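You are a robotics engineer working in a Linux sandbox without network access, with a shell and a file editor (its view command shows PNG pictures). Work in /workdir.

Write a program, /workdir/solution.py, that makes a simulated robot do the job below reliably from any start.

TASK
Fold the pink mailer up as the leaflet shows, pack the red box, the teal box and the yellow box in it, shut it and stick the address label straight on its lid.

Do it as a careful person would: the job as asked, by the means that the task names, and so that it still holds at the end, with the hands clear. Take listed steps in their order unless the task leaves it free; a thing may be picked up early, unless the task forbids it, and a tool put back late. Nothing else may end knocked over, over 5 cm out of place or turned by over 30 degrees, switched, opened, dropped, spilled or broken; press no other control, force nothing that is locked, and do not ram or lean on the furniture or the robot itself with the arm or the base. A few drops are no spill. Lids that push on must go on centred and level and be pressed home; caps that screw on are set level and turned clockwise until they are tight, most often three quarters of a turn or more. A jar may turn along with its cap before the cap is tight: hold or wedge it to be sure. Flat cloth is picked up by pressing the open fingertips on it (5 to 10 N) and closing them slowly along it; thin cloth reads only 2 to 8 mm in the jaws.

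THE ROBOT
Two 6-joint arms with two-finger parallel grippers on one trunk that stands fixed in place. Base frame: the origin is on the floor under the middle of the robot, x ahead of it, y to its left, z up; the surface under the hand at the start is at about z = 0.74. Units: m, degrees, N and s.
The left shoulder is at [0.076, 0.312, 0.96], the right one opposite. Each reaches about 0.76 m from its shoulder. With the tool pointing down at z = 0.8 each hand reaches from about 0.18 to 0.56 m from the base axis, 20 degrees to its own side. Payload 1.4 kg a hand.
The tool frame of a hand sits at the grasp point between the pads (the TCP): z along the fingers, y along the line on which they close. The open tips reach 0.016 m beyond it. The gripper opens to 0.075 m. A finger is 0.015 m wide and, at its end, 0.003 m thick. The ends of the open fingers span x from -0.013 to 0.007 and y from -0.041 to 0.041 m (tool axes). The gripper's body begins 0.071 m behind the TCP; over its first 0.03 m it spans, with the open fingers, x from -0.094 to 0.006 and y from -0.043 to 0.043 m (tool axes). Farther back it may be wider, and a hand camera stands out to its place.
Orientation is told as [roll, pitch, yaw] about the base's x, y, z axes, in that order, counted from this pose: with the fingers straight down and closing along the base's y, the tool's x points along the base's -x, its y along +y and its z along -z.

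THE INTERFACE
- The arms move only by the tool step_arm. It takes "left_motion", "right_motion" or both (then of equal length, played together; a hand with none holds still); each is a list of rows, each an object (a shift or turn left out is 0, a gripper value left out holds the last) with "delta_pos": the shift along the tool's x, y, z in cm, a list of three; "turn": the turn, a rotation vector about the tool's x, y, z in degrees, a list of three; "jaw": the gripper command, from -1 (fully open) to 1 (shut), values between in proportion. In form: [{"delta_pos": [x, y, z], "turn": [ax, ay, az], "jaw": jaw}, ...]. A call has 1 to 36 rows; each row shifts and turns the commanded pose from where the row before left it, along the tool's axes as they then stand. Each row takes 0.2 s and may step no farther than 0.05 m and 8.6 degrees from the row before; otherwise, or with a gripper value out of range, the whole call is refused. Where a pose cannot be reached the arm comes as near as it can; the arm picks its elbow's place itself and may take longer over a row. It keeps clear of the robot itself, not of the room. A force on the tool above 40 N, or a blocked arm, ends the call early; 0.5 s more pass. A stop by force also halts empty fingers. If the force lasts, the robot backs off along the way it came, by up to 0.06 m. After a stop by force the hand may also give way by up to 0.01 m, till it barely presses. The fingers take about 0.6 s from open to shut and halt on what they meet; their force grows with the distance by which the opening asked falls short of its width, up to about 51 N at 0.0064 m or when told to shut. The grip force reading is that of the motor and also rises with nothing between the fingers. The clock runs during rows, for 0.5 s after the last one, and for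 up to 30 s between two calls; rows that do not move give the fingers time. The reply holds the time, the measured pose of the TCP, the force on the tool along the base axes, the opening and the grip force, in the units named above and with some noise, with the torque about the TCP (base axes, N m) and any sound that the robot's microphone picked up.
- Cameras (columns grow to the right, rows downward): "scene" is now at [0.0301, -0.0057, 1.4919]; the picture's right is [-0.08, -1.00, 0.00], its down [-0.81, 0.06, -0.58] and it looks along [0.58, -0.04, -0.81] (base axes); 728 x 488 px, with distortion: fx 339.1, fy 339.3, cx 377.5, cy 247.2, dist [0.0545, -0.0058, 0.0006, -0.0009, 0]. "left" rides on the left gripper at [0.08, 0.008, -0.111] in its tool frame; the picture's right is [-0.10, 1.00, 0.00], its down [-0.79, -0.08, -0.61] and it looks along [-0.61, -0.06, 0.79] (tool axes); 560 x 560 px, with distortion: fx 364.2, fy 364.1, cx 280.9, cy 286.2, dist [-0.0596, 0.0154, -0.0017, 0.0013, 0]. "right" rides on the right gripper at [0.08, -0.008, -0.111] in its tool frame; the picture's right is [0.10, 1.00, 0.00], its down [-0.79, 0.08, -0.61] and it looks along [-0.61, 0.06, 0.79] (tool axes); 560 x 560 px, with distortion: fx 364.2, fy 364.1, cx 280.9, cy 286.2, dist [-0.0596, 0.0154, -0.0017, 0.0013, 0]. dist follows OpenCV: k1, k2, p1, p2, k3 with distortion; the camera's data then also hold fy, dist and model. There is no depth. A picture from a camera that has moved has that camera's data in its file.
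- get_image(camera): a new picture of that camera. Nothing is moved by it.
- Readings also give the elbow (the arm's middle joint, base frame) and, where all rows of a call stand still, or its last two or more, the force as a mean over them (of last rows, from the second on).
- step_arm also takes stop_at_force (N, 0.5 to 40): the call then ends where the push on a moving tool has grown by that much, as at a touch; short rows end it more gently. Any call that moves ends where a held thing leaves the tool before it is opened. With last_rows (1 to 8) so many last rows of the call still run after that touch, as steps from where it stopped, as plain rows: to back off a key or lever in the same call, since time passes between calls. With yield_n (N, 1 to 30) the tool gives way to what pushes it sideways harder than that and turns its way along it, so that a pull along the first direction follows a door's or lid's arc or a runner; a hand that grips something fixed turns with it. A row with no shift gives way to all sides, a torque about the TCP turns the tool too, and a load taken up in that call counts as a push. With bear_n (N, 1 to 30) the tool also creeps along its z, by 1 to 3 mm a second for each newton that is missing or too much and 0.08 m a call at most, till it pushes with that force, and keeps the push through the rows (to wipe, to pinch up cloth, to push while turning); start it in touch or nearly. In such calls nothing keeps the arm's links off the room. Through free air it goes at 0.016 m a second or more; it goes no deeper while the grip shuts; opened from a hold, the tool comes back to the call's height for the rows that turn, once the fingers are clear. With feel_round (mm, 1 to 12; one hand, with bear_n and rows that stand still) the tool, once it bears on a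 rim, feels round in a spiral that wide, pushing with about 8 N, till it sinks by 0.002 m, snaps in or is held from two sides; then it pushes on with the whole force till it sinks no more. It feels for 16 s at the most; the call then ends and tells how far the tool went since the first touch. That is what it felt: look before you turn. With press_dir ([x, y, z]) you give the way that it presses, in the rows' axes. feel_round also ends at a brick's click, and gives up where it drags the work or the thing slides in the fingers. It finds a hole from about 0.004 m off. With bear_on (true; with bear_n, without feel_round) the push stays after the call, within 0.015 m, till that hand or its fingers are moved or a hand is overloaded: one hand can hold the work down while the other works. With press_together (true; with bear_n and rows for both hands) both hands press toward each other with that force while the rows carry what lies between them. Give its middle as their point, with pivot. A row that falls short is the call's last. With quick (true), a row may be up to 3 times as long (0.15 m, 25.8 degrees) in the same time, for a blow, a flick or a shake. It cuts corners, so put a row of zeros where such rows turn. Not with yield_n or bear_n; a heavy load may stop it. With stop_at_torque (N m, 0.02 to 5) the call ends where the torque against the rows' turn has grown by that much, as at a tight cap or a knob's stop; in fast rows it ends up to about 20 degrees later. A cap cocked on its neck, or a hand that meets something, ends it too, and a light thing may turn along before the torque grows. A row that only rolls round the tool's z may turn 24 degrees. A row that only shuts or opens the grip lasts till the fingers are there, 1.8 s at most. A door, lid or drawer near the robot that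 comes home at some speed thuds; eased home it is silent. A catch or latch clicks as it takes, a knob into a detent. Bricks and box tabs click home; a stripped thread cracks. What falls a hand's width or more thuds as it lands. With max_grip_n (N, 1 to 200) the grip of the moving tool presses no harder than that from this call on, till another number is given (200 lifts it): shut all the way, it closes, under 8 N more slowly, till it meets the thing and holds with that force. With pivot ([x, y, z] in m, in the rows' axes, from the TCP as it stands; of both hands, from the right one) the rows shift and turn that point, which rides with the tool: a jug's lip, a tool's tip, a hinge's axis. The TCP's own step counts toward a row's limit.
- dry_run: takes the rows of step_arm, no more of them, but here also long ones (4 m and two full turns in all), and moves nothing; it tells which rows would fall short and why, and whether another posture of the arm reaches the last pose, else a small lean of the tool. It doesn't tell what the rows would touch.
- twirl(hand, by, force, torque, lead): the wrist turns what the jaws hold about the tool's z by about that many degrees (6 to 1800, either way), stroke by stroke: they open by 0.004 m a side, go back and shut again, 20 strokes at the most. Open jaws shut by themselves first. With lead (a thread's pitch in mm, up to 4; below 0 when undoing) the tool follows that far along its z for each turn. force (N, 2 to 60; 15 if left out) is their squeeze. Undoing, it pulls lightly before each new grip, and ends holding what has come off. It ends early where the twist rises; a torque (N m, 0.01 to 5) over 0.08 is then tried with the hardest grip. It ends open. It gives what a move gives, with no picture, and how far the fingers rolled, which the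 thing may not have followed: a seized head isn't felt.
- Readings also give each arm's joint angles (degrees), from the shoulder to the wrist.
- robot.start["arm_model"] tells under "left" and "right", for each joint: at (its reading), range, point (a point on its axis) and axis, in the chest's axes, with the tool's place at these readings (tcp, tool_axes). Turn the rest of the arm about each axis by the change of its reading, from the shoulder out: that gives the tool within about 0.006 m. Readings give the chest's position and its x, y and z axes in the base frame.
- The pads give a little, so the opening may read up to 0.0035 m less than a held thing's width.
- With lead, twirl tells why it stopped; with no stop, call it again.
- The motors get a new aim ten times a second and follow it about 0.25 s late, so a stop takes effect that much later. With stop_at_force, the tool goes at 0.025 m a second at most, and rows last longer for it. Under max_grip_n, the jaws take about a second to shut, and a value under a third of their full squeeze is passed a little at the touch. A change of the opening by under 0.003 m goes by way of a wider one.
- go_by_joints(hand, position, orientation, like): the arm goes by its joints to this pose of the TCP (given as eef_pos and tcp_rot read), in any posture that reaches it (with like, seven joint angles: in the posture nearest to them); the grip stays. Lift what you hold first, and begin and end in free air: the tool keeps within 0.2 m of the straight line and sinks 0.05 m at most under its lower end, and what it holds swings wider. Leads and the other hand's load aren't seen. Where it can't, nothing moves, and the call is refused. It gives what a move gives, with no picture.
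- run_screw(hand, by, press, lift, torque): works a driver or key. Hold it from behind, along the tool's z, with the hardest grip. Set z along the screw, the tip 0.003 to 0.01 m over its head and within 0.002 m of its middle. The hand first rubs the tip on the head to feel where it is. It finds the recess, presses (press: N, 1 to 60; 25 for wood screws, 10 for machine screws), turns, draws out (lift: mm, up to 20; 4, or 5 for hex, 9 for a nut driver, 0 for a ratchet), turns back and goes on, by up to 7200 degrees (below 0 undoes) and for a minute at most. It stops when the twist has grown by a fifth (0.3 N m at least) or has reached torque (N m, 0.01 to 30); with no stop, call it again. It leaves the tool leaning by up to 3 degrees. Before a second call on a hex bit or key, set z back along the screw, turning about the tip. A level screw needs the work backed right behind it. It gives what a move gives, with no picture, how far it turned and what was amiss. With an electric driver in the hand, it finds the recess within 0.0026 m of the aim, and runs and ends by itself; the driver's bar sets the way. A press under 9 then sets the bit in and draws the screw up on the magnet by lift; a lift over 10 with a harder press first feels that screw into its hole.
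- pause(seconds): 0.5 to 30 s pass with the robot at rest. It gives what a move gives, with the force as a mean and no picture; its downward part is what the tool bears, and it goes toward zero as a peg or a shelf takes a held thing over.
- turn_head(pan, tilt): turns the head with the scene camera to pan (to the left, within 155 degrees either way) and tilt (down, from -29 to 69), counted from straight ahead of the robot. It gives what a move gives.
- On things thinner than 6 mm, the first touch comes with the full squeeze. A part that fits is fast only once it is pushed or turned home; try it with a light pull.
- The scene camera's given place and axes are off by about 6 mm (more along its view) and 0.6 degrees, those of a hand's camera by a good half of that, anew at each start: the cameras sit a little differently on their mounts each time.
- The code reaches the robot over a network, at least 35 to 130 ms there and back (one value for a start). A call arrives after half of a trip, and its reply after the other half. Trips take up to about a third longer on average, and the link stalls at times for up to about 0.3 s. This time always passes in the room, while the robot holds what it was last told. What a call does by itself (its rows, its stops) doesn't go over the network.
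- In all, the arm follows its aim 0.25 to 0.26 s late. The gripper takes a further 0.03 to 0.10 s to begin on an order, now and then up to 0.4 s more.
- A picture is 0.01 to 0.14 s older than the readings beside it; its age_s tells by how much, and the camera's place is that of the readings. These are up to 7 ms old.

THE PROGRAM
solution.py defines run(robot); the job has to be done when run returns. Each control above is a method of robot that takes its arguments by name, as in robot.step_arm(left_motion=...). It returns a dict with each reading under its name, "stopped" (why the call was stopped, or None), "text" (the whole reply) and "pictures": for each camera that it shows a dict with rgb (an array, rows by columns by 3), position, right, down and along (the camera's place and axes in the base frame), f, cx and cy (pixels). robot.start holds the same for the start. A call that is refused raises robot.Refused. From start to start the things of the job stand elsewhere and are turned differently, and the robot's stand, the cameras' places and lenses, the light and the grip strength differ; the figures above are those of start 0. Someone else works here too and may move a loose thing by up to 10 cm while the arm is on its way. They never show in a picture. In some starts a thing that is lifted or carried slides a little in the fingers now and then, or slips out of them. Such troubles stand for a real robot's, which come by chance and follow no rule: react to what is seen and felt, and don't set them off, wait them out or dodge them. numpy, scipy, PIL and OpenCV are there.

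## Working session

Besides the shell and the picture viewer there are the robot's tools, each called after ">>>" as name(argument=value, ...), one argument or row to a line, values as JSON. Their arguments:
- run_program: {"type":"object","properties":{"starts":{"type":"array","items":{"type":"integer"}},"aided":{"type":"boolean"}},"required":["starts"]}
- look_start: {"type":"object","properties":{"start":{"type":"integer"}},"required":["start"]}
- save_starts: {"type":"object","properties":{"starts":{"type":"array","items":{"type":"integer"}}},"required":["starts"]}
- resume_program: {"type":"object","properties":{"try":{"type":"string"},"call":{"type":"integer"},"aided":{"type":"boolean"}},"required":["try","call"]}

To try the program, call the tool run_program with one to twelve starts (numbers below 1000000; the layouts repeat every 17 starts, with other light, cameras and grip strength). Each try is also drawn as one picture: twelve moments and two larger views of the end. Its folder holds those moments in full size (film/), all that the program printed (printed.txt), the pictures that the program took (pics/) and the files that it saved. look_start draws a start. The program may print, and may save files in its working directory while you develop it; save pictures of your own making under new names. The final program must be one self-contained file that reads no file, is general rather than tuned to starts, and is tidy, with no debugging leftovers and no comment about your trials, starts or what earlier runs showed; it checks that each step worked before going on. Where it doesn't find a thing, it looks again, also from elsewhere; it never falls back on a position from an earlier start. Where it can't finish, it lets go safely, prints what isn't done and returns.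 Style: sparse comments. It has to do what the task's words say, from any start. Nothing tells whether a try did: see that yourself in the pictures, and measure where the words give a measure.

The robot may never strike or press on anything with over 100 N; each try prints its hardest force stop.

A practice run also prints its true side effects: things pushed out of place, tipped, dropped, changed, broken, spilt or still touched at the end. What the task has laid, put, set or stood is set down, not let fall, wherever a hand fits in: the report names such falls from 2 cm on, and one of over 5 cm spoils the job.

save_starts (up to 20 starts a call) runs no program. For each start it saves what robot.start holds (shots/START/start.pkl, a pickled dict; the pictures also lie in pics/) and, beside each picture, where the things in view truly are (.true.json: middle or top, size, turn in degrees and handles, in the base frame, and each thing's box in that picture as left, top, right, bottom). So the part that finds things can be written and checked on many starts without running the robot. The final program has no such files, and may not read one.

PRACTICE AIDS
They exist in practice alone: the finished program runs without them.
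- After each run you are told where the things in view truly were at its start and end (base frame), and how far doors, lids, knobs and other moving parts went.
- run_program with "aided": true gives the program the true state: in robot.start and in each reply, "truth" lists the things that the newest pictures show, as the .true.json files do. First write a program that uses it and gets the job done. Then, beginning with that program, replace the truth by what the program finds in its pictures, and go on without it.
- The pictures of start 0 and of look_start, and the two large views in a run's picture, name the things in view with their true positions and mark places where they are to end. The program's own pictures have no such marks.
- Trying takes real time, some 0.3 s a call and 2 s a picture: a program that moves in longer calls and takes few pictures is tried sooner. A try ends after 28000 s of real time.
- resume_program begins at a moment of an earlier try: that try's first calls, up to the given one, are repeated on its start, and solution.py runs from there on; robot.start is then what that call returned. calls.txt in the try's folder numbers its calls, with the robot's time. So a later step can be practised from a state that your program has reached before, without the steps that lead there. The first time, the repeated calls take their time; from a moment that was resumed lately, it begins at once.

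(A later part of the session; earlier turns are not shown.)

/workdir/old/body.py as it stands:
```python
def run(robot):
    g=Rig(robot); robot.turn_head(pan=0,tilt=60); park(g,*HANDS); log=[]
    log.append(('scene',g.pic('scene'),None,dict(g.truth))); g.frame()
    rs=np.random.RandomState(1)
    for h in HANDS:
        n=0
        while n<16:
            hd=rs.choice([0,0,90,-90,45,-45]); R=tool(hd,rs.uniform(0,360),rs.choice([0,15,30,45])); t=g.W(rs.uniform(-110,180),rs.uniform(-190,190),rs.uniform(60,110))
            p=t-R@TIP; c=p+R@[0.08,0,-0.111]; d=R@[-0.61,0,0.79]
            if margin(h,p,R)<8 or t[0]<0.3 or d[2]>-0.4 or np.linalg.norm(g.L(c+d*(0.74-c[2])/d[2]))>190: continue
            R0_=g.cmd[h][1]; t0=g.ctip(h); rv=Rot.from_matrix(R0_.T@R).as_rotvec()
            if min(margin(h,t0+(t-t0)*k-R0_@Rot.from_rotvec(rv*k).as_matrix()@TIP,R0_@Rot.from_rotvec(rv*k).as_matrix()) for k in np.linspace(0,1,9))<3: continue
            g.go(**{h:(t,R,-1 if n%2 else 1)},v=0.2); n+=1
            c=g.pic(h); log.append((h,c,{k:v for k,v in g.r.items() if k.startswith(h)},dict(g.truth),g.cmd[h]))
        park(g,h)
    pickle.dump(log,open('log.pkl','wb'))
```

View /workdir/tmp/a.png

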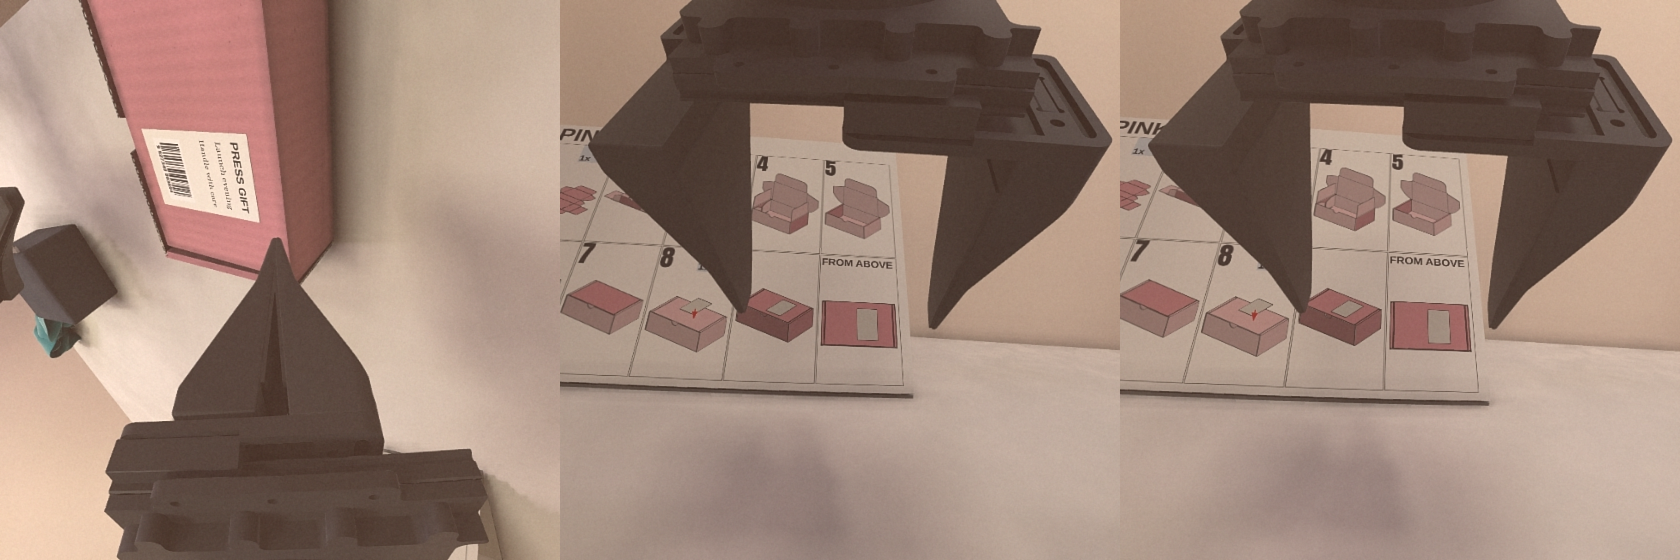

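```bash
cd /workdir && wc -l src/*.py body.py dbg.py mk && cat mk && cat body.py dbg.py
```

```text
  137 src/a_kin.py
   82 src/b_model.py
  174 src/c_vis.py
  176 src/d_rig.py
   75 src/e_cal.py
  185 src/f_plan.py
  146 src/g_move.py
  140 src/h_fold.py
  127 src/i_side.py
  201 src/j_pack.py
   96 src/k_shut.py
  114 src/l_label.py
   25 body.py
   66 dbg.py
    9 mk
 1753 total
#!/bin/sh
cd /workdir; cat src/*.py dbg.py body.py > solution.py
if [ -n "$1" ]; then python3 - "$1" <<'P'
import glob,pickle,sys
d=glob.glob(f'runs/{sys.argv[1]}*/state.pkl')[0]; raw=open(d,'rb').read(); open('solution.py','a').write(f'STATE={raw!r}\n')
calls=[l.split() for l in open(d.replace('state.pkl','calls.txt'))]
print(d.split('/')[1], {pickle.loads(v)[0]: max([int(c[0]) for c in calls if float(c[1])<t+0.05 and c[3]!='get_image'] or [0]) for t,v in pickle.loads(raw).items()})
P
fi; python3 -m pyflakes solution.py 2>/dev/null | head; python3 -c "import ast;ast.parse(open('solution.py').read())"; date +%T
def prepare(rig):
    rig.call('turn_head', pan=0, tilt=60); park(rig, *rig.arms); find_blank(rig)
    for arm in rig.arms: calibrate(rig, arm)
def fix(rig):
    rig.mailer.update({'front': 87, 'Lfront ear': -20, 'Rfront ear': -20})
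    overlook(rig, **{side + 'front ear': 6 for side in 'LR'})
def ears_l(rig): ears(rig, 1)
def ears_r(rig): ears(rig, -1)
def side_r(rig): side_wall(rig, -1)
def side_l(rig): side_wall(rig, 1)
def whites(rig):
    rig.whites = {'scene': table_colour(rig.view()), **{a.name: table_colour(rig.view(a)) for a in rig.arms}}
    print(rig.whites)
def teal(rig): pack(rig, 'teal'); print(goods())
def yellow(rig): pack(rig, 'yellow'); print(goods())
def red(rig): pack(rig, 'red'); overlook(rig); print(goods())
def wing_l(rig): wing(rig, 1)
def wing_r(rig): wing(rig, -1)
def peek(rig):
    f = Frame(rig, rig.right, thing={'x': 0.6, 'y': -0.235, 'a': 0})
    f.reach((0, 0, 110, (0, 0, 0, 50), OPEN)); rig.view(f.arm)
    f.go((20, 20, 100)); rig.view(f.arm)
    park(rig, rig.right)
def label(rig): rig.mailer.update(back=90.5, lid=90.5, flap=88); overlook(rig); stick_label(rig)
def run(robot): stages(robot, prepare, front_wall, fix, tuck_flap, back_wall, ears_l, ears_r, side_r, side_l, whites, teal, yellow, red, wing_l, wing_r, shut, label, peek)


import pickle, sys
np.set_printoptions(precision=1, suppress=True, linewidth=250)
TRUTH = {}
SAVED = {}
LAST = [None]
def fmt(x):
    if isinstance(x, (float, np.floating)): return f'{x:.2f}'.rstrip('0').rstrip('.')
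    if isinstance(x, np.ndarray): return '[' + ' '.join(f'{v:.1f}'.replace('-0.0', '0').replace('.0', '') for v in x.ravel()) + ']'
    return str(x)
def note(*a): print(*map(fmt, a))
def short(n): return 'LID' if n == 'lid' else ''.join(w[0] for w in (n[0] + ' ' + n[1:] if n[0] in 'LR' else n).split()).upper()
def angles(): return ' '.join(f"{short(n)}{t['now']:.0f}{'' if t['fresh'] else '?'}" for n, t in sorted(TRUTH.items()) if 'now' in t and abs(t['now']) > 1.5 and t['fresh'] and (short(n) in ('LID', 'TF', 'BW') or abs(t['now'] - 90) > 2.6))
def mtruth():
    m = TRUTH.get('pink mailer')
    return '' if m is None else f"M{m['centre'][0]*1000:.0f},{m['centre'][1]*1000:.0f},{wrap(m['yaw']+90):.0f}" + (f"/{m['tilt']:.0f}" if m['tilt'] > 0.5 else '')
def goods():
    m = TRUTH['pink mailer']; Q = turn(Z, m['yaw'] + 90)
    if not m['fresh'] and TRUTH.get('lid', {}).get('now', 0) > 85: m = dict(m, centre=TRUTH['lid']['centre'])
    return ' '.join(f"{n[0]}{fmt(((np.array(t['centre']) - [*m['centre'][:2], TABLE]) @ Q * 1000).round())}{wrap(t['yaw'] - m['yaw']):.0f}/{t['tilt']:.0f}{'' if t['fresh'] else '?'}" for n in ('teal box', 'yellow box', 'red box', 'address label') for t in [TRUTH.get(n)] if t)
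_call, _move = Rig.call, Rig.move
def call(self, name, **args):
    r = _call(self, name, **args); self.calls = getattr(self, 'calls', 0) + 1; self.clock = r.get('clock', getattr(self, 'clock', 0))
    LAST[0] = r
    for t in TRUTH.values(): t['fresh'] = False
    for t in r.get('truth', []): TRUTH[t['name'].replace('pink mailer ', '')] = dict(t, fresh=True)
    known = ('clock', 'left_', 'right_', 'chest', 'head pan', 'left joints allow', 'right joints allow', 'stops so far')
    x = [l[:170] for l in r.get('text', '').split('\n') if not l.startswith(known)]
    if name == 'step_arm' and x: print('   >>', x)
    return r
def move(self, paths, speed=0.15, spin=30, tag=None, **k):
    for arm, path in paths.items():
        arm.point = k.get('point', TIP)
        m = min(arm.room(p + R @ (TIP - arm.point), R) for p, R, *_ in arm.steps(path, speed, spin))
        if m < 1: print('!! room', arm.name, round(m), tag)
    ok = _move(self, paths, speed, spin, **k)
    if tag:
        f = Frame(self, None); A = f.pose()[1]
        note(f'{tag:8s}', *[x for arm in list(paths)[:1] for x in (arm.name[0], 'c', f.local(arm.aim()[0]).round(), 'd', ((arm.pose()[0] - arm.aim()[0]) @ A * 1000).round(), 'w', round(arm.width * 1000, 1), 'F', (arm.force @ A).round())], '|', mtruth(), angles())
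    return ok
_view = Rig.view
def view(self, arm=None):
    v = _view(self, arm); self.nview = getattr(self, 'nview', 0) + 1
    d = {k: x for k, x in v.__dict__.items() if k not in ('rgb', 'log', 'red', 'hidden')}
    d.update(rgb=cv2.imencode('.png', v.rgb)[1], hidden=cv2.imencode('.png', v.hidden)[1], state=dict(self.mailer), truth=dict(TRUTH), cam=arm.name if arm else 'scene', hands=[(a.pose(), a.width) for a in self.arms])
    pickle.dump(d, open(f'v{self.nview:03d}.pkl', 'wb')); return v
Rig.call, Rig.move, Rig.view = call, move, view
def mark(rig, name):
    SAVED[rig.clock] = pickle.dumps((name, {k: v.__dict__ if k == 'table' else v for k, v in rig.__dict__.items() if k not in ('robot', 'arms', 'left', 'right')}, [a.__dict__ for a in rig.arms]))
    pickle.dump(SAVED, open('state.pkl', 'wb')); print(f'== {name}: call {rig.calls} t {rig.clock} view {rig.nview}', mtruth(), angles())
def restore(rig):
    if 'STATE' not in globals(): return None
    st = pickle.loads(STATE); k = min(st, key=lambda t: abs(t - rig.robot.start['clock']))
    if rig.robot.start['clock'] < 0.5: return None
    assert abs(k - rig.robot.start['clock']) < 0.7, (list(st), rig.robot.start['clock'])
    name, d, arms = pickle.loads(st[k]); rig.__dict__.update(d); rig.table = Table.__new__(Table); rig.table.__dict__.update(d['table']); SAVED.update({t: v for t, v in st.items() if t <= k})
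    for a, x in zip(rig.arms, arms): a.lost = False; a.__dict__.update(x)
    rig.mailer['front'] = rig.mailer.get('front') and 87; print('resumed after', name); return name
def stages(robot, *steps):
    rig = Rig(robot); done = restore(rig); names = [f.__name__ for f in steps]
    for f in steps[names.index(done) + 1 if done else 0:]:
        try: f(rig)
        except Trouble as e:
            print('TROUBLE', e); rig.view(); return
        mark(rig, f.__name__)
```

```bash
cd /workdir && cat src/a_kin.py src/b_model.py
```

```text
import re
from itertools import product, zip_longest

import cv2
import numpy as np
from scipy.optimize import least_squares
from scipy.spatial import cKDTree
from scipy.spatial.transform import Rotation as Rot

TABLE = 0.74
X, Y, Z = np.eye(3)
DOWN = np.diag([-1.0, 1.0, -1.0])
TIP = np.array([0.0, 0.0, 0.016])
WRIST = np.array([0.044, 0.0, 0.1662])
UPPER, FORE, KNEE, LINK = 0.264, np.hypot(0.245, 0.06), np.arctan2(0.06, 0.245), 0.0741
LOW = np.array([-148, -88, 2, -88, 2, -118.0])
HIGH = np.array([173, 118, 175, 88, 178, 118.0])
STIFF = np.array([80, 80, 80, 10, 10, 10.0])
LAG = np.array([0.23, 0.85, 0.6, 0.52, 0.53, 0.47])
# errors of an arm: joint zeros, shift, sag, tilt of its foot, shift and turn of its camera
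ARM_ERROR = np.array([2.5] * 6 + [0.02] * 3 + [0.6] * 3 + [0.6] * 2 + [0.004] * 3 + [0.4] * 3)


class Trouble(Exception):
    pass


class Stop(Trouble):
    pass


def turn(axis, deg=1.0):
    return cv2.Rodrigues(np.array(axis, float) * np.radians(deg))[0]


def turn_of(R):
    return Rot.from_matrix(R).as_rotvec(degrees=True)


def unit(deg):
    a = np.radians(deg)
    return np.stack([np.cos(a), np.sin(a), 0 * a], -1)


def bearing(v):
    return np.degrees(np.arctan2(v[..., 1], v[..., 0]))


def dot(a, b):
    return (a * b).sum(-1)


def wrap(deg):
    return (deg + 180) % 360 - 180


def norm(v):
    return np.linalg.norm(v, axis=-1)


def tool(heading, lean_x=0.0, lean_y=0.0, nod=0.0):
    """Fingers down, heel towards `heading`; the wrist leans towards x and y, and by `nod` to the camera's side."""
    return turn([-lean_y, lean_x, 0]) @ turn(Z, heading) @ DOWN @ turn(Y, -nod)


def shoulder(side):
    return np.array([0.06, 0.3 * side, 0.96])


def chain(side, q):
    """Pose of the TCP and the places of the joints (side: 1 left, -1 right)."""
    a, b, c, d, e, f = np.radians(q)
    u = unit(-side * q[0])
    n = np.array([-u[1], u[0], 0.0])
    fore = b + c - np.pi / 2
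    pitch = fore + d
    joints = [shoulder(side) + 0.02 * u]
    for length, slope in ((UPPER, b - np.pi / 2), (FORE, fore - KNEE), (LINK, pitch)):
        joints.append(joints[-1] + length * (np.cos(slope) * u - np.sin(slope) * Z))
    back = -np.sin(pitch) * u - np.cos(pitch) * Z
    z = np.sin(e) * (np.cos(pitch) * u - np.sin(pitch) * Z) - side * np.cos(e) * n
    x = np.cos(f) * back - side * np.sin(f) * np.cross(z, back)
    R = np.array([x, np.cross(z, x), z]).T
    return joints[3] + R @ WRIST, R, np.array(joints)


def solve(side, p, R):
    """Joint angles for poses of the TCP, and the mm by which the arm could stretch farther."""
    w = p - R @ WRIST - shoulder(side)
    a = bearing(w)
    u = unit(a)
    x, z = R[..., 0], R[..., 2]
    swing = np.arcsin(np.clip(dot(z, unit(a + 90)), -1, 1))
    pitch = np.arctan2(-z[..., 2], dot(z, u))
    r, h = dot(w, u) - 0.02 - LINK * np.cos(pitch), w[..., 2] + LINK * np.sin(pitch)
    d = np.hypot(r, h)
    b = np.pi / 2 - np.arctan2(h, r) - np.arccos(np.clip((UPPER ** 2 + d * d - FORE ** 2) / (2 * UPPER * d), -1, 1))
    fore = KNEE - np.arctan2(h - UPPER * np.cos(b), r - UPPER * np.sin(b))
    back = -np.sin(pitch)[..., None] * u - np.cos(pitch)[..., None] * Z
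    roll = np.arctan2(dot(x, np.cross(z, back)), dot(x, back))
    q = np.stack([np.radians(-side * a), b, np.pi / 2 + fore - b, pitch - fore, np.pi / 2 + side * swing, -side * roll], -1)
    return np.degrees(q), (UPPER + FORE - 0.012 - d) * 1000


def sag(side, q, error):
    joints = chain(side, q)[2]
    return error[:6] + np.r_[0, error[9:12] * ((joints[3] - joints[:3]) @ unit(-side * q[0])) / 0.3, 0, 0]


def true_pose(side, q, error):
    p, R, _ = chain(side, q + sag(side, q, error))
    tilt = turn([*error[12:14], 0])
    return shoulder(side) + tilt @ (p - shoulder(side)) + error[6:9], tilt @ R


def true_joints(side, p, R, error):
    tilt = turn([*error[12:14], 0]).T
    q = solve(side, shoulder(side) + tilt @ (p - error[6:9] - shoulder(side)), tilt @ R)[0]
    return q - sag(side, q, error)


def corners(xs, ys, zs):
    return np.array([[x, y, z] for x in xs for y in ys for z in zs], float)


def rod(a, b, r):
    return np.vstack([p + r * np.vstack([np.eye(3), -np.eye(3), corners(*[(-0.58, 0.58)] * 3)]) for p in (a, b)])


def hand_parts(width):
    """Convex pieces in the tool frame: finger ends, finger roots, body, then motor and camera."""
    profile = [(0.0, 0.007, 0.0025), (0.026, 0.028, 0.006), (0.045, 0.052, 0.014), (0.064, 0.094, 0.022), (0.087, 0.094, 0.022)]
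    parts = [np.vstack([corners((-x, 0.007), (s * width / 2, s * (width / 2 + t)), (0.016 - h,)) for h, x, t in piece])
             for piece in (profile[:2], profile[1:3], profile[2:]) for s in (1, -1)]
    return parts + [corners((-0.094, 0.006), (-0.043, 0.043), (-0.071, -0.101)),
                    rod([-0.044, 0, -0.11], [-0.044, 0, -0.17], 0.032),
                    rod([0.087, 0, -0.12], [0.087, 0, -0.122], 0.02), rod([0.08, 0, -0.125], [-0.02, 0, -0.125], 0.007)]


def rect(u0, u1, v0, v1):
    return [(u0, v0), (u1, v0), (u1, v1), (u0, v1)]


def mirrored(half):
    return half + [(u, -v) for u, v in half[::-1]]


def blank():
    """name: parent, a point of the crease, its direction, outline; mm, u towards the lid, v to the left."""
    panels = {
        'base': (None, (0, 0), (0, 1), rect(-56, 56, -90.7, 90.7)),
        'front': ('base', (-56, 0), (0, 1), mirrored([(-56, 88.5), (-117.5, 88.5), (-117.5, 10), (-110, 7), (-107, 1)])),
        'back': ('base', (56, 0), (0, -1), rect(56, 118, -88.5, 88.5)),
        'lid': ('back', (118, 0), (0, -1), rect(118, 227.3, -82.7, 82.7)),
        'flap': ('lid', (227.3, 0), (0, -1), mirrored([(227.3, 78), (265, 78), (274, 75.5), (281, 69), (283.5, 60)]))}
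    ear = [(57.5, 88.5), (115.5, 88.5), (115.5, 108), (111, 120), (100, 138.6), (57.5, 138.6)]
    wing = [(120, 82.7), (222, 82.7), (203, 136), (165, 136), (149, 126), (136, 113.5), (124.5, 99)]
    for n, s in (('L', 1), ('R', -1)):
        for name, parent, v, shape in (
                ('front ear', 'front', 88.5, [(-u, v) for u, v in ear]), ('back ear', 'back', 88.5, ear),
                ('outer', 'base', 90.7, rect(-57, 57, 90.7, 152.3)), ('top', n + 'outer', 152.3, rect(-54, 54, 152.3, 157)),
                ('inner', n + 'top', 157, [(-53.6, 157), (53.6, 157), (50.8, 217), (-50.8, 217)]), ('wing', 'lid', 82.7, wing)):
            panels[n + name] = (parent, (0, s * v), (s, 0), [(u, s * w) for u, w in shape])
    return panels


PANELS = blank()
NAMES = list(PANELS)
HOME = {'x': 0, 'y': 0, 'a': 0}
SIDES = {1: 'L', -1: 'R'}


def rim_samples():
    out = []
    for i, (_, _, _, shape) in enumerate(PANELS.values()):
        shape = np.array(shape, float)
        for a, b in zip(shape, np.roll(shape, -1, 0)):
            n = int(norm(b - a) / 5)
            out += [[i, *(a + (b - a) * (k + 0.5) / n), 0, *((b - a) / norm(b - a)), 0] for k in range(n)]
    out = np.array(out)
    return out[:, 0].astype(int), out[:, 1:4] / 1000, out[:, 4:]


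RIM_PANEL, RIM, RIM_DIR = rim_samples()


def frames(state):
    """Pose of each panel; state holds x, y, a (the way to the lid) and the angles of the creases."""
    out = {'base': (turn(Z, state['a']), np.array([state['x'], state['y'], TABLE + 0.0008]))}
    for name in NAMES[1:]:
        parent, at, axis, _ = PANELS[name]
        R, t = out[parent]
        if state.get(name):
            Q, at = turn([*axis, 0], state[name]), np.array([*at, 0]) / 1000
            R, t = R @ Q, t + R @ (at - Q @ at)
        out[name] = (R, t)
    return out


def outlines(state):
    return [np.array(PANELS[name][3]) / 1000 @ R[:, :2].T + t for name, (R, t) in frames(state).items()]


def spot(state, name, u, v):
    """Where a point of a panel is, in mm from the middle of the base."""
    R, t = frames({**state, **HOME})[name]
    return R @ [u, v, 0] + (t - TABLE * Z) * 1000


def rim(state):
    R, t = (np.array(x)[RIM_PANEL] for x in zip(*frames(state).values()))
    return np.einsum('nij,nj->ni', R, RIM) + t, np.einsum('nij,nj->ni', R, RIM_DIR)


def surface(state):
    """Points all over the panels."""
    k = np.linspace(0, 1, 6)[:, None, None]
    P = rim(state)[0]
    return np.vstack([(P[RIM_PANEL == i][::2] * k + P[RIM_PANEL == i].mean(0) * (1 - k)).reshape(-1, 3) for i in range(len(NAMES))])
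```

```bash
cd /workdir && cat src/c_vis.py src/d_rig.py
```

```text
class View:
    """A picture with the pose of its camera. An error e shifts that by e[:3] and turns it by e[3:]."""

    def __init__(self, pic):
        self.rgb = pic['rgb']
        self.K = np.array([[pic['f'], 0, pic['cx']], [0, pic.get('fy', pic['f']), pic['cy']], [0, 0, 1.0]])
        self.D = np.array(pic.get('dist', [0] * 5), float)
        self.R = Rot.from_matrix(np.array([pic['right'], pic['down'], pic['along']], float).T).as_matrix()
        self.p = np.array(pic['position'], float)
        self.pivot = np.zeros(3)
        self.log = np.log(cv2.GaussianBlur(self.rgb.astype(np.float32), (0, 0), 0.7) + 3)
        self.red = self.log[..., 0] - self.log[..., 1]
        self.hidden = np.zeros(self.red.shape, np.uint8)

    def moved(self, e):
        if e is None:
            return self.p, self.R
        Q = turn(e[3:])
        return self.p + self.pivot - Q @ self.pivot + e[:3], Q @ self.R

    def project(self, P, e=None):
        p, R = self.moved(e)
        C = (np.reshape(P, (-1, 3)) - p) @ R
        x, y = (C[:, :2] / np.maximum(C[:, 2:], 0.01)).T
        r = np.minimum(x * x + y * y, 2.2)
        k1, k2, p1, p2, k3 = self.D
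        bent = np.c_[x * k + 2 * p1 * x * y + p2 * (r + 2 * x * x), y * k + p1 * (r + 2 * y * y) + 2 * p2 * x * y]
        return (bent * self.K[[0, 1], [0, 1]] + self.K[:2, 2]).reshape(np.shape(P)[:-1] + (2,))

    def onto(self, uv, z):
        flat = cv2.undistortPoints(np.array(uv, float).reshape(-1, 1, 2), self.K, self.D).reshape(-1, 2)
        rays = np.c_[flat, np.ones(len(flat))] @ self.R.T
        return self.p + rays * ((z - self.p[2]) / rays[:, 2])[:, None]

    @staticmethod
    def sample(img, uv):
        uv = np.asarray(uv, np.float32)
        grid = uv[:, None] if uv.ndim == 2 else uv
        out = cv2.remap(img, grid[..., 0], grid[..., 1], cv2.INTER_LINEAR, borderMode=cv2.BORDER_REPLICATE)
        return out.reshape(uv.shape[:-1] + img.shape[2:])

    def open_at(self, uv):
        h, w = self.red.shape
        return (uv > 2).all(-1) & (uv < [w - 3, h - 3]).all(-1) & (self.sample(self.hidden, uv) == 0)

    def fill(self, polygons, e=None):
        mask = np.zeros(self.red.shape, np.uint8)
        for P in polygons:
            P = np.linspace(P, np.roll(P, -1, 0), 5, endpoint=False).transpose(1, 0, 2).reshape(-1, 3)
            cv2.fillPoly(mask, [np.round(np.clip(self.project(P, e), -4000, 4000) * 8).astype(np.int32)], 255, shift=3)
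        return mask

    def hide(self, parts):
        for P in parts:
            P = P[(P - self.p) @ self.R[:, 2] > 0.02]
            if len(P) > 2:
                cv2.fillConvexPoly(self.hidden, cv2.convexHull(np.clip(self.project(P), -4000, 4000).astype(np.int32)), 255)
        self.hidden = cv2.dilate(self.hidden, np.ones((7, 7), np.uint8))


def silhouette(view, state, e=None):
    """Rim points of the mailer that should stand out against the room: index, pixel, outward normal."""
    P, along = rim(state)
    uv = view.project(P, e)
    n = (view.project(P + along * 0.001, e) - uv)[:, ::-1] * [1, -1]
    n /= norm(n)[:, None] + 1e-9
    mask = view.fill(outlines(state), e)
    ahead, behind = (np.max([view.sample(mask, uv + n * s * k) for k in (2.5, 5)], 0) > 127 for s in (1, -1))
    n[ahead] *= -1
    i = np.flatnonzero((ahead != behind) & view.open_at(uv) & ((P - view.p) @ view.R[:, 2] > 0.03))
    return i, uv[i], n[i]


def find_edges(view, uv, n, reach):
    """How far along n the picture goes from pink to something bright that is not pink."""
    t = np.arange(-reach - 3, reach + 4.0)
    line = uv[:, None] + n[:, None] * t[:, None]
    red, light, seen = view.sample(view.red, line), view.sample(view.log[..., 0], line), view.open_at(line)
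    slope = red[:, 2:-4] - red[:, 4:-2]
    gain = light[:, 6:] - light[:, :-6]
    least = np.where(light[:, 6:] > np.log(250), 0.06, 0.11)
    ok = (red[:, :-6] - red[:, 6:] > least) & (gain > -0.3) & (gain < 0.9) & seen[:, 6:] & seen[:, :-6]
    score = np.where(ok, slope, 0) * np.exp(-0.8 * (t[3:-3] / reach) ** 2)
    r, k = np.arange(len(uv)), score.argmax(1)
    a, b, c = (slope[r, np.clip(k + d, 0, 2 * reach)] for d in (-1, 0, 1))
    return k - reach + np.clip((a - c) / (2 * np.minimum(a - 2 * b + c, -1e-6)), -0.5, 0.5), score[r, k] > 0.006


class Fit:
    """Fits the values named in `free` (name: how far it may be off) and the camera's error to the silhouette."""

    def __init__(self, view, state, free, camera, reaches=(24, 16, 10, 6, 4)):
        self.start, self.keys = dict(state), list(free)
        self.scale = np.array(list(free.values()) + [camera[0]] * 3 + [camera[1]] * 3)
        self.state, self.e, self.count, self.share = dict(state), np.zeros(6), 0, 0.0
        x = np.zeros(len(self.scale))
        for reach in reaches:
            i, uv, n = silhouette(view, *self.unpack(x))
            if len(i) < 15:
                return
            d, ok = find_edges(view, uv, n, reach)
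            if ok.sum() < 15:
                return
            i, n, goal = i[ok], n[ok], (uv + n * d[:, None])[ok]

            def miss(x):
                state, e = self.unpack(x)
                return ((view.project(rim(state)[0][i], e) - goal) * n).sum(1)
            r = miss(x)
            J = np.array([miss(x + 0.01 * u) - r for u in np.eye(len(x))]).T / 0.01
            step = np.zeros(len(x))
            for part in (0.5, 0.3, 0.2, 0.2):
                soft = max(part * reach, 1.5)
                w = (1 + ((r + J @ step) / soft) ** 2) ** -2 / (1.5 + 0.4 * soft) ** 2
                info = J.T @ (J * w[:, None])
                step = -np.linalg.solve(info + np.eye(len(x)), J.T @ (w * r) + x)
            x = x + step
        self.state, self.e = self.unpack(x)
        self.info = info / np.outer(self.scale, self.scale)
        self.spread = dict(zip(self.keys, np.sqrt(np.diag(np.linalg.inv(info + np.eye(len(x))))) * self.scale))
        self.edges = i, goal, n, miss(x)
        self.count = (abs(self.edges[3]) < 2).sum()
        self.share = self.count / len(ok)

    def unpack(self, x):
        x = x * self.scale
        return {**self.start, **{k: self.start.get(k, 0) + d for k, d in zip(self.keys, x)}}, x[-6:]


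CELL = 0.004
GRID = np.stack(np.meshgrid(np.arange(0.0, 0.9, CELL), np.arange(-0.8, 0.7, CELL), [TABLE], indexing='ij'), -1)[:, :, 0]


def table_colour(view):
    uv = view.project(GRID[70:140, 70:290])
    colours = view.sample(view.log, uv)[view.open_at(uv)]
    bright = colours[colours[:, 1] > np.percentile(colours[:, 1], 90) - 0.25]
    red = bright[:, 0] - bright[:, 1]
    return np.median(bright[red < np.percentile(red, 15) + 0.06], 0)


def pinkness(view):
    """1 where the picture shows the mailer's pink, -1 where it does not, 0 where the robot is in the way."""
    r, g, b = np.moveaxis(view.log - table_colour(view), -1, 0)
    pink = (r - g > 0.13) & (r - g < 0.45) & (r > -0.75) & (b - g > -0.12) & (b - g < 0.45 * (r - g) + 0.03)
    return (np.where(pink, 1, -1) * (view.hidden == 0)).astype(np.float32)


def locate(view, state, angles, radius):
    """Slides the mailer's silhouette over the pink of a scene picture, to within `radius` of its last place."""
    uv = view.project(GRID)
    votes = np.maximum(view.sample(pinkness(view), uv), -0.7) * view.open_at(uv)
    pad = int(radius / CELL)
    votes = cv2.copyMakeBorder(votes, pad, pad, pad, pad, cv2.BORDER_CONSTANT, value=0)
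    best = (-np.inf, state)
    for a in angles:
        shape = (view.sample(view.fill(outlines({**state, 'a': a})), uv) / 255).astype(np.float32)
        _, score, _, (j, i) = cv2.minMaxLoc(cv2.matchTemplate(votes, shape, cv2.TM_CCORR))
        if score > best[0]:
            best = (score, {**state, 'x': state['x'] + (i - pad) * CELL, 'y': state['y'] + (j - pad) * CELL, 'a': wrap(a)})
    return best[1]


def unfold(view, state, free):
    """Tries the creases that may be far off one by one, for the silhouette that covers the pink best."""
    votes, start = pinkness(view), state
    for name in 2 * [name for name in NAMES if free.get(name, 0) >= 6]:
        offs = np.linspace(-4, 4, 17)
        tries = [{**state, name: start.get(name, 0) + free[name] * k} for k in offs]
        state = tries[np.argmax([votes[view.fill(outlines(s)) > 0].sum() for s in tries] - 3 * offs ** 2)]
    return state


OPEN, SHUT = 0.075, 0.0


class Arm:
    """Turns true poses of a point of the hand into rows, allowing for the arm's errors and its joints' friction."""

    def __init__(self, name, reply):
        self.name, self.side = name, 1 if name == 'left' else -1
        self.error, self.lag, self.bias, self.point = np.zeros(20), LAG.copy(), np.zeros(6), TIP
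        self.read(reply)
        self.opening, self.load = self.width, 0
        self.sync()

    def read(self, reply):
        self.raw = np.array(reply[self.name + '_eef_pos']), Rot.from_euler('xyz', reply[self.name + '_tcp_rot'], degrees=True).as_matrix() @ DOWN
        self.q = solve(self.side, *self.raw)[0]
        self.width = reply[self.name + '_grip_width']
        self.force = np.array(reply[self.name + '_wrist_force'])

    def sync(self):
        """After a stop the commanded pose is not known, and is inferred from where the arm rests."""
        self.want, self.lead, self.push, self.lost = self.q, np.zeros(6), np.zeros(3), True
        self.sent = chain(self.side, self.q - self.bias)[:2]

    def learn(self):
        if self.lost:
            self.sent = chain(self.side, self.q + self.lead * self.lag - self.bias)[:2]
        else:
            self.bias = np.clip(self.bias + self.q - self.want, -3, 3)
        self.want, self.lost = self.q, False

    def pose(self, q=None):
        p, R = true_pose(self.side, self.q if q is None else q, self.error)
        return p + R @ self.point, R

    def aim(self):
        return self.pose(self.want)

    def room(self, tip, R):
        """Degrees (or mm of stretch) by which the arm stays within its range at these poses of its tip."""
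        q, stretch = solve(self.side, tip - R @ TIP - self.error[6:9], R)
        q = q - self.error[:6]
        return np.minimum(np.minimum(q - LOW, HIGH - q).min(-1), stretch + 5)

    def steps(self, path, speed, spin):
        """path: (place, axes, opening, push in N), None for what stays; gives the same for each row."""
        last, out = (*self.aim(), self.opening, self.push), []
        for point in path:
            p0, R0, w0, f0 = last
            p, R, w, f = last = [old if new is None else new for old, new in zip_longest(last, point)]
            by = turn_of(R0.T @ R)
            n = int(max(1, np.ceil(max(norm(p - p0) / speed, norm(by) / spin, norm((f - f0) * [4, 4, 1]) / 50) / 0.2 - 1e-3)))
            out += [(p0 + (p - p0) * k, R0 @ turn(by, k), w0 + (w - w0) * k, f0 + (f - f0) * k) for k in np.arange(1, n + 1) / n]
        return out

    def give(self, q, push):
        if not push.any():
            return 0
        lever = np.array([self.pose(q + d)[0] for d in 0.1 * np.eye(6)]) - self.pose(q)[0]
        return np.degrees(lever / np.radians(0.1) @ push / STIFF)

    def row(self, p, R, opening, push):
        q = np.clip(true_joints(self.side, p - R @ self.point, R, self.error), LOW + 1, HIGH - 1)
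        self.lead = np.clip(self.lead + (q - self.want) / 0.1, -1, 1)
        self.want, self.opening, self.push = q, opening, push
        p, R, _ = chain(self.side, np.clip(q + self.give(q, push) + self.lead * self.lag - self.bias, LOW + 0.5, HIGH - 0.5))
        p0, R0 = self.sent
        shift, by = R0.T @ (p - p0), turn_of(R0.T @ R)
        k = 1 / max(1, norm(shift) / 0.0495, norm(by) / 8.5)
        self.sent = p0 + R0 @ shift * k, R0 @ turn(by, k)
        return {'delta_pos': (shift * k * 100).tolist(), 'turn': (by * k).tolist(), 'jaw': float(np.clip(1 - 2 * opening / OPEN, -1, 1))}

    def parts(self):
        p, R = true_pose(self.side, self.q, self.error)
        j = chain(self.side, self.q)[2]
        return [P @ R.T + p for P in hand_parts(self.width)] + [rod(j[2], j[3], 0.045), rod(j[1] + 0.05 * Z, j[2], 0.042), rod(j[0], j[1], 0.055)]

    def camera(self, q, mount, error):
        p, R = true_pose(self.side, q, error)
        return p + R @ (mount[0] + error[14:17]), R @ turn(error[17:]) @ mount[1]


class Rig:
    def __init__(self, robot):
        self.robot = robot
        self.left, self.right = self.arms = Arm('left', robot.start), Arm('right', robot.start)
        self.scene_error = np.zeros(6)
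        self.mailer = {'x': 0.4, 'y': -0.1, 'a': 0.0}
        self.table = Table(0.19, [])
        self.clicks, self.whites = 0, {}

    def call(self, name, **args):
        reply = getattr(self.robot, name)(**args)
        for arm in self.arms if name != 'get_image' else ():
            arm.read(reply)
        self.clicks += sum(line.count('click') for line in reply['text'].split('\n') if line.startswith('heard'))
        return reply

    def other(self, arm):
        return self.left if arm is self.right else self.right

    def move(self, paths, speed=0.15, spin=30, wait=0, free=False, point=TIP, **options):
        """paths: arm -> path. With free, the hands end touching nothing, and what they miss their aim by is learnt."""
        for arm in paths:
            arm.point = point
        steps = {arm: arm.steps(path, speed, spin) for arm, path in paths.items()}
        count = max(map(len, steps.values())) + wait
        first = 0
        while first < count:
            rows = {arm.name + '_motion': [arm.row(*s[min(k, len(s) - 1)]) for k in range(first, min(first + 36, count))] for arm, s in steps.items()}
            reply = self.call('step_arm', **rows, **options)
            why, text = reply['stopped'] or '', reply['text']
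            short = {name: float(by) for name, by in re.findall(r'(\w+) hand out of reach.*?short by ([\d.]+)', text)}
            cut = [arm for arm in self.arms if why and (arm in steps or f'({arm.name} hand)' in text) or short.get(arm.name, 0) > 0.012]
            for arm in self.arms:
                arm.lost |= arm.name in short
            for arm in cut:
                arm.sync()
            if cut and 'left the tool' not in why:
                raise Stop(why or 'a pose was out of reach')
            first += max(1, int(re.search(r'in row (\d+)|$', text)[1] or 1)) if cut else 36
        for arm in steps if free else ():
            arm.learn()

    def view(self, arm=None):
        name = arm.name if arm else 'scene'
        view = View(self.call('get_image', camera=name)['pictures'][name])
        if arm:
            p, R = arm.raw
            view.mount = R.T @ (view.p - p), R.T @ view.R
            view.p, view.R = arm.camera(arm.q, view.mount, arm.error)
            view.pivot = arm.pose()[0] - view.p
            view.hide(arm.parts()[:7] + self.other(arm).parts())
        else:
            view.p, view.R = view.moved(self.scene_error)
            view.hide(self.left.parts() + self.right.parts())
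        view.white = self.whites.get(name)
        return view


class Frame:
    """One hand at a point of the mailer, or of another thing. Places are in mm; x is turned by `way`, y is mirrored if `flip` is -1."""

    def __init__(self, rig, arm, u=0, v=0, way=0, flip=1, thing=None):
        self.rig, self.arm, self.flip, self.thing = rig, arm, flip, thing
        self.at, self.way = np.array([u, v, 0]) / 1000, turn(Z, way)
        self.mirror = np.array([1, flip, 1])

    def pose(self, m=None):
        m = m or self.thing or self.rig.mailer
        Q = turn(Z, m['a'])
        return np.array([m['x'], m['y'], TABLE]) + Q @ self.at, Q @ self.way

    def path(self, points, m=None):
        """points: (x, y, z[, hand, as axes or as for tool()[, opening[, push]]]), None for what stays."""
        origin, axes = self.pose(m)
        out = []
        for x, y, z, hand, opening, push in ((*p, None, None, None)[:6] for p in points):
            R = None if hand is None else axes @ ((tool(*hand) if isinstance(hand, tuple) else hand) * np.outer(self.mirror, self.mirror))
            out.append((origin + axes @ (self.mirror * [x, y, z]) / 1000, R, opening, push and axes @ (self.mirror * push)))
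        return out

    def local(self, p):
        origin, axes = self.pose()
        return (p - origin) @ axes * self.mirror * 1000

    def tip(self):
        return self.local(self.arm.pose()[0])

    def go(self, *points, **options):
        return self.rig.move({self.arm: self.path(points)}, **options)

    def reach(self, point):
        travel(self.rig, {self.arm: self.path([point])[0]})
```

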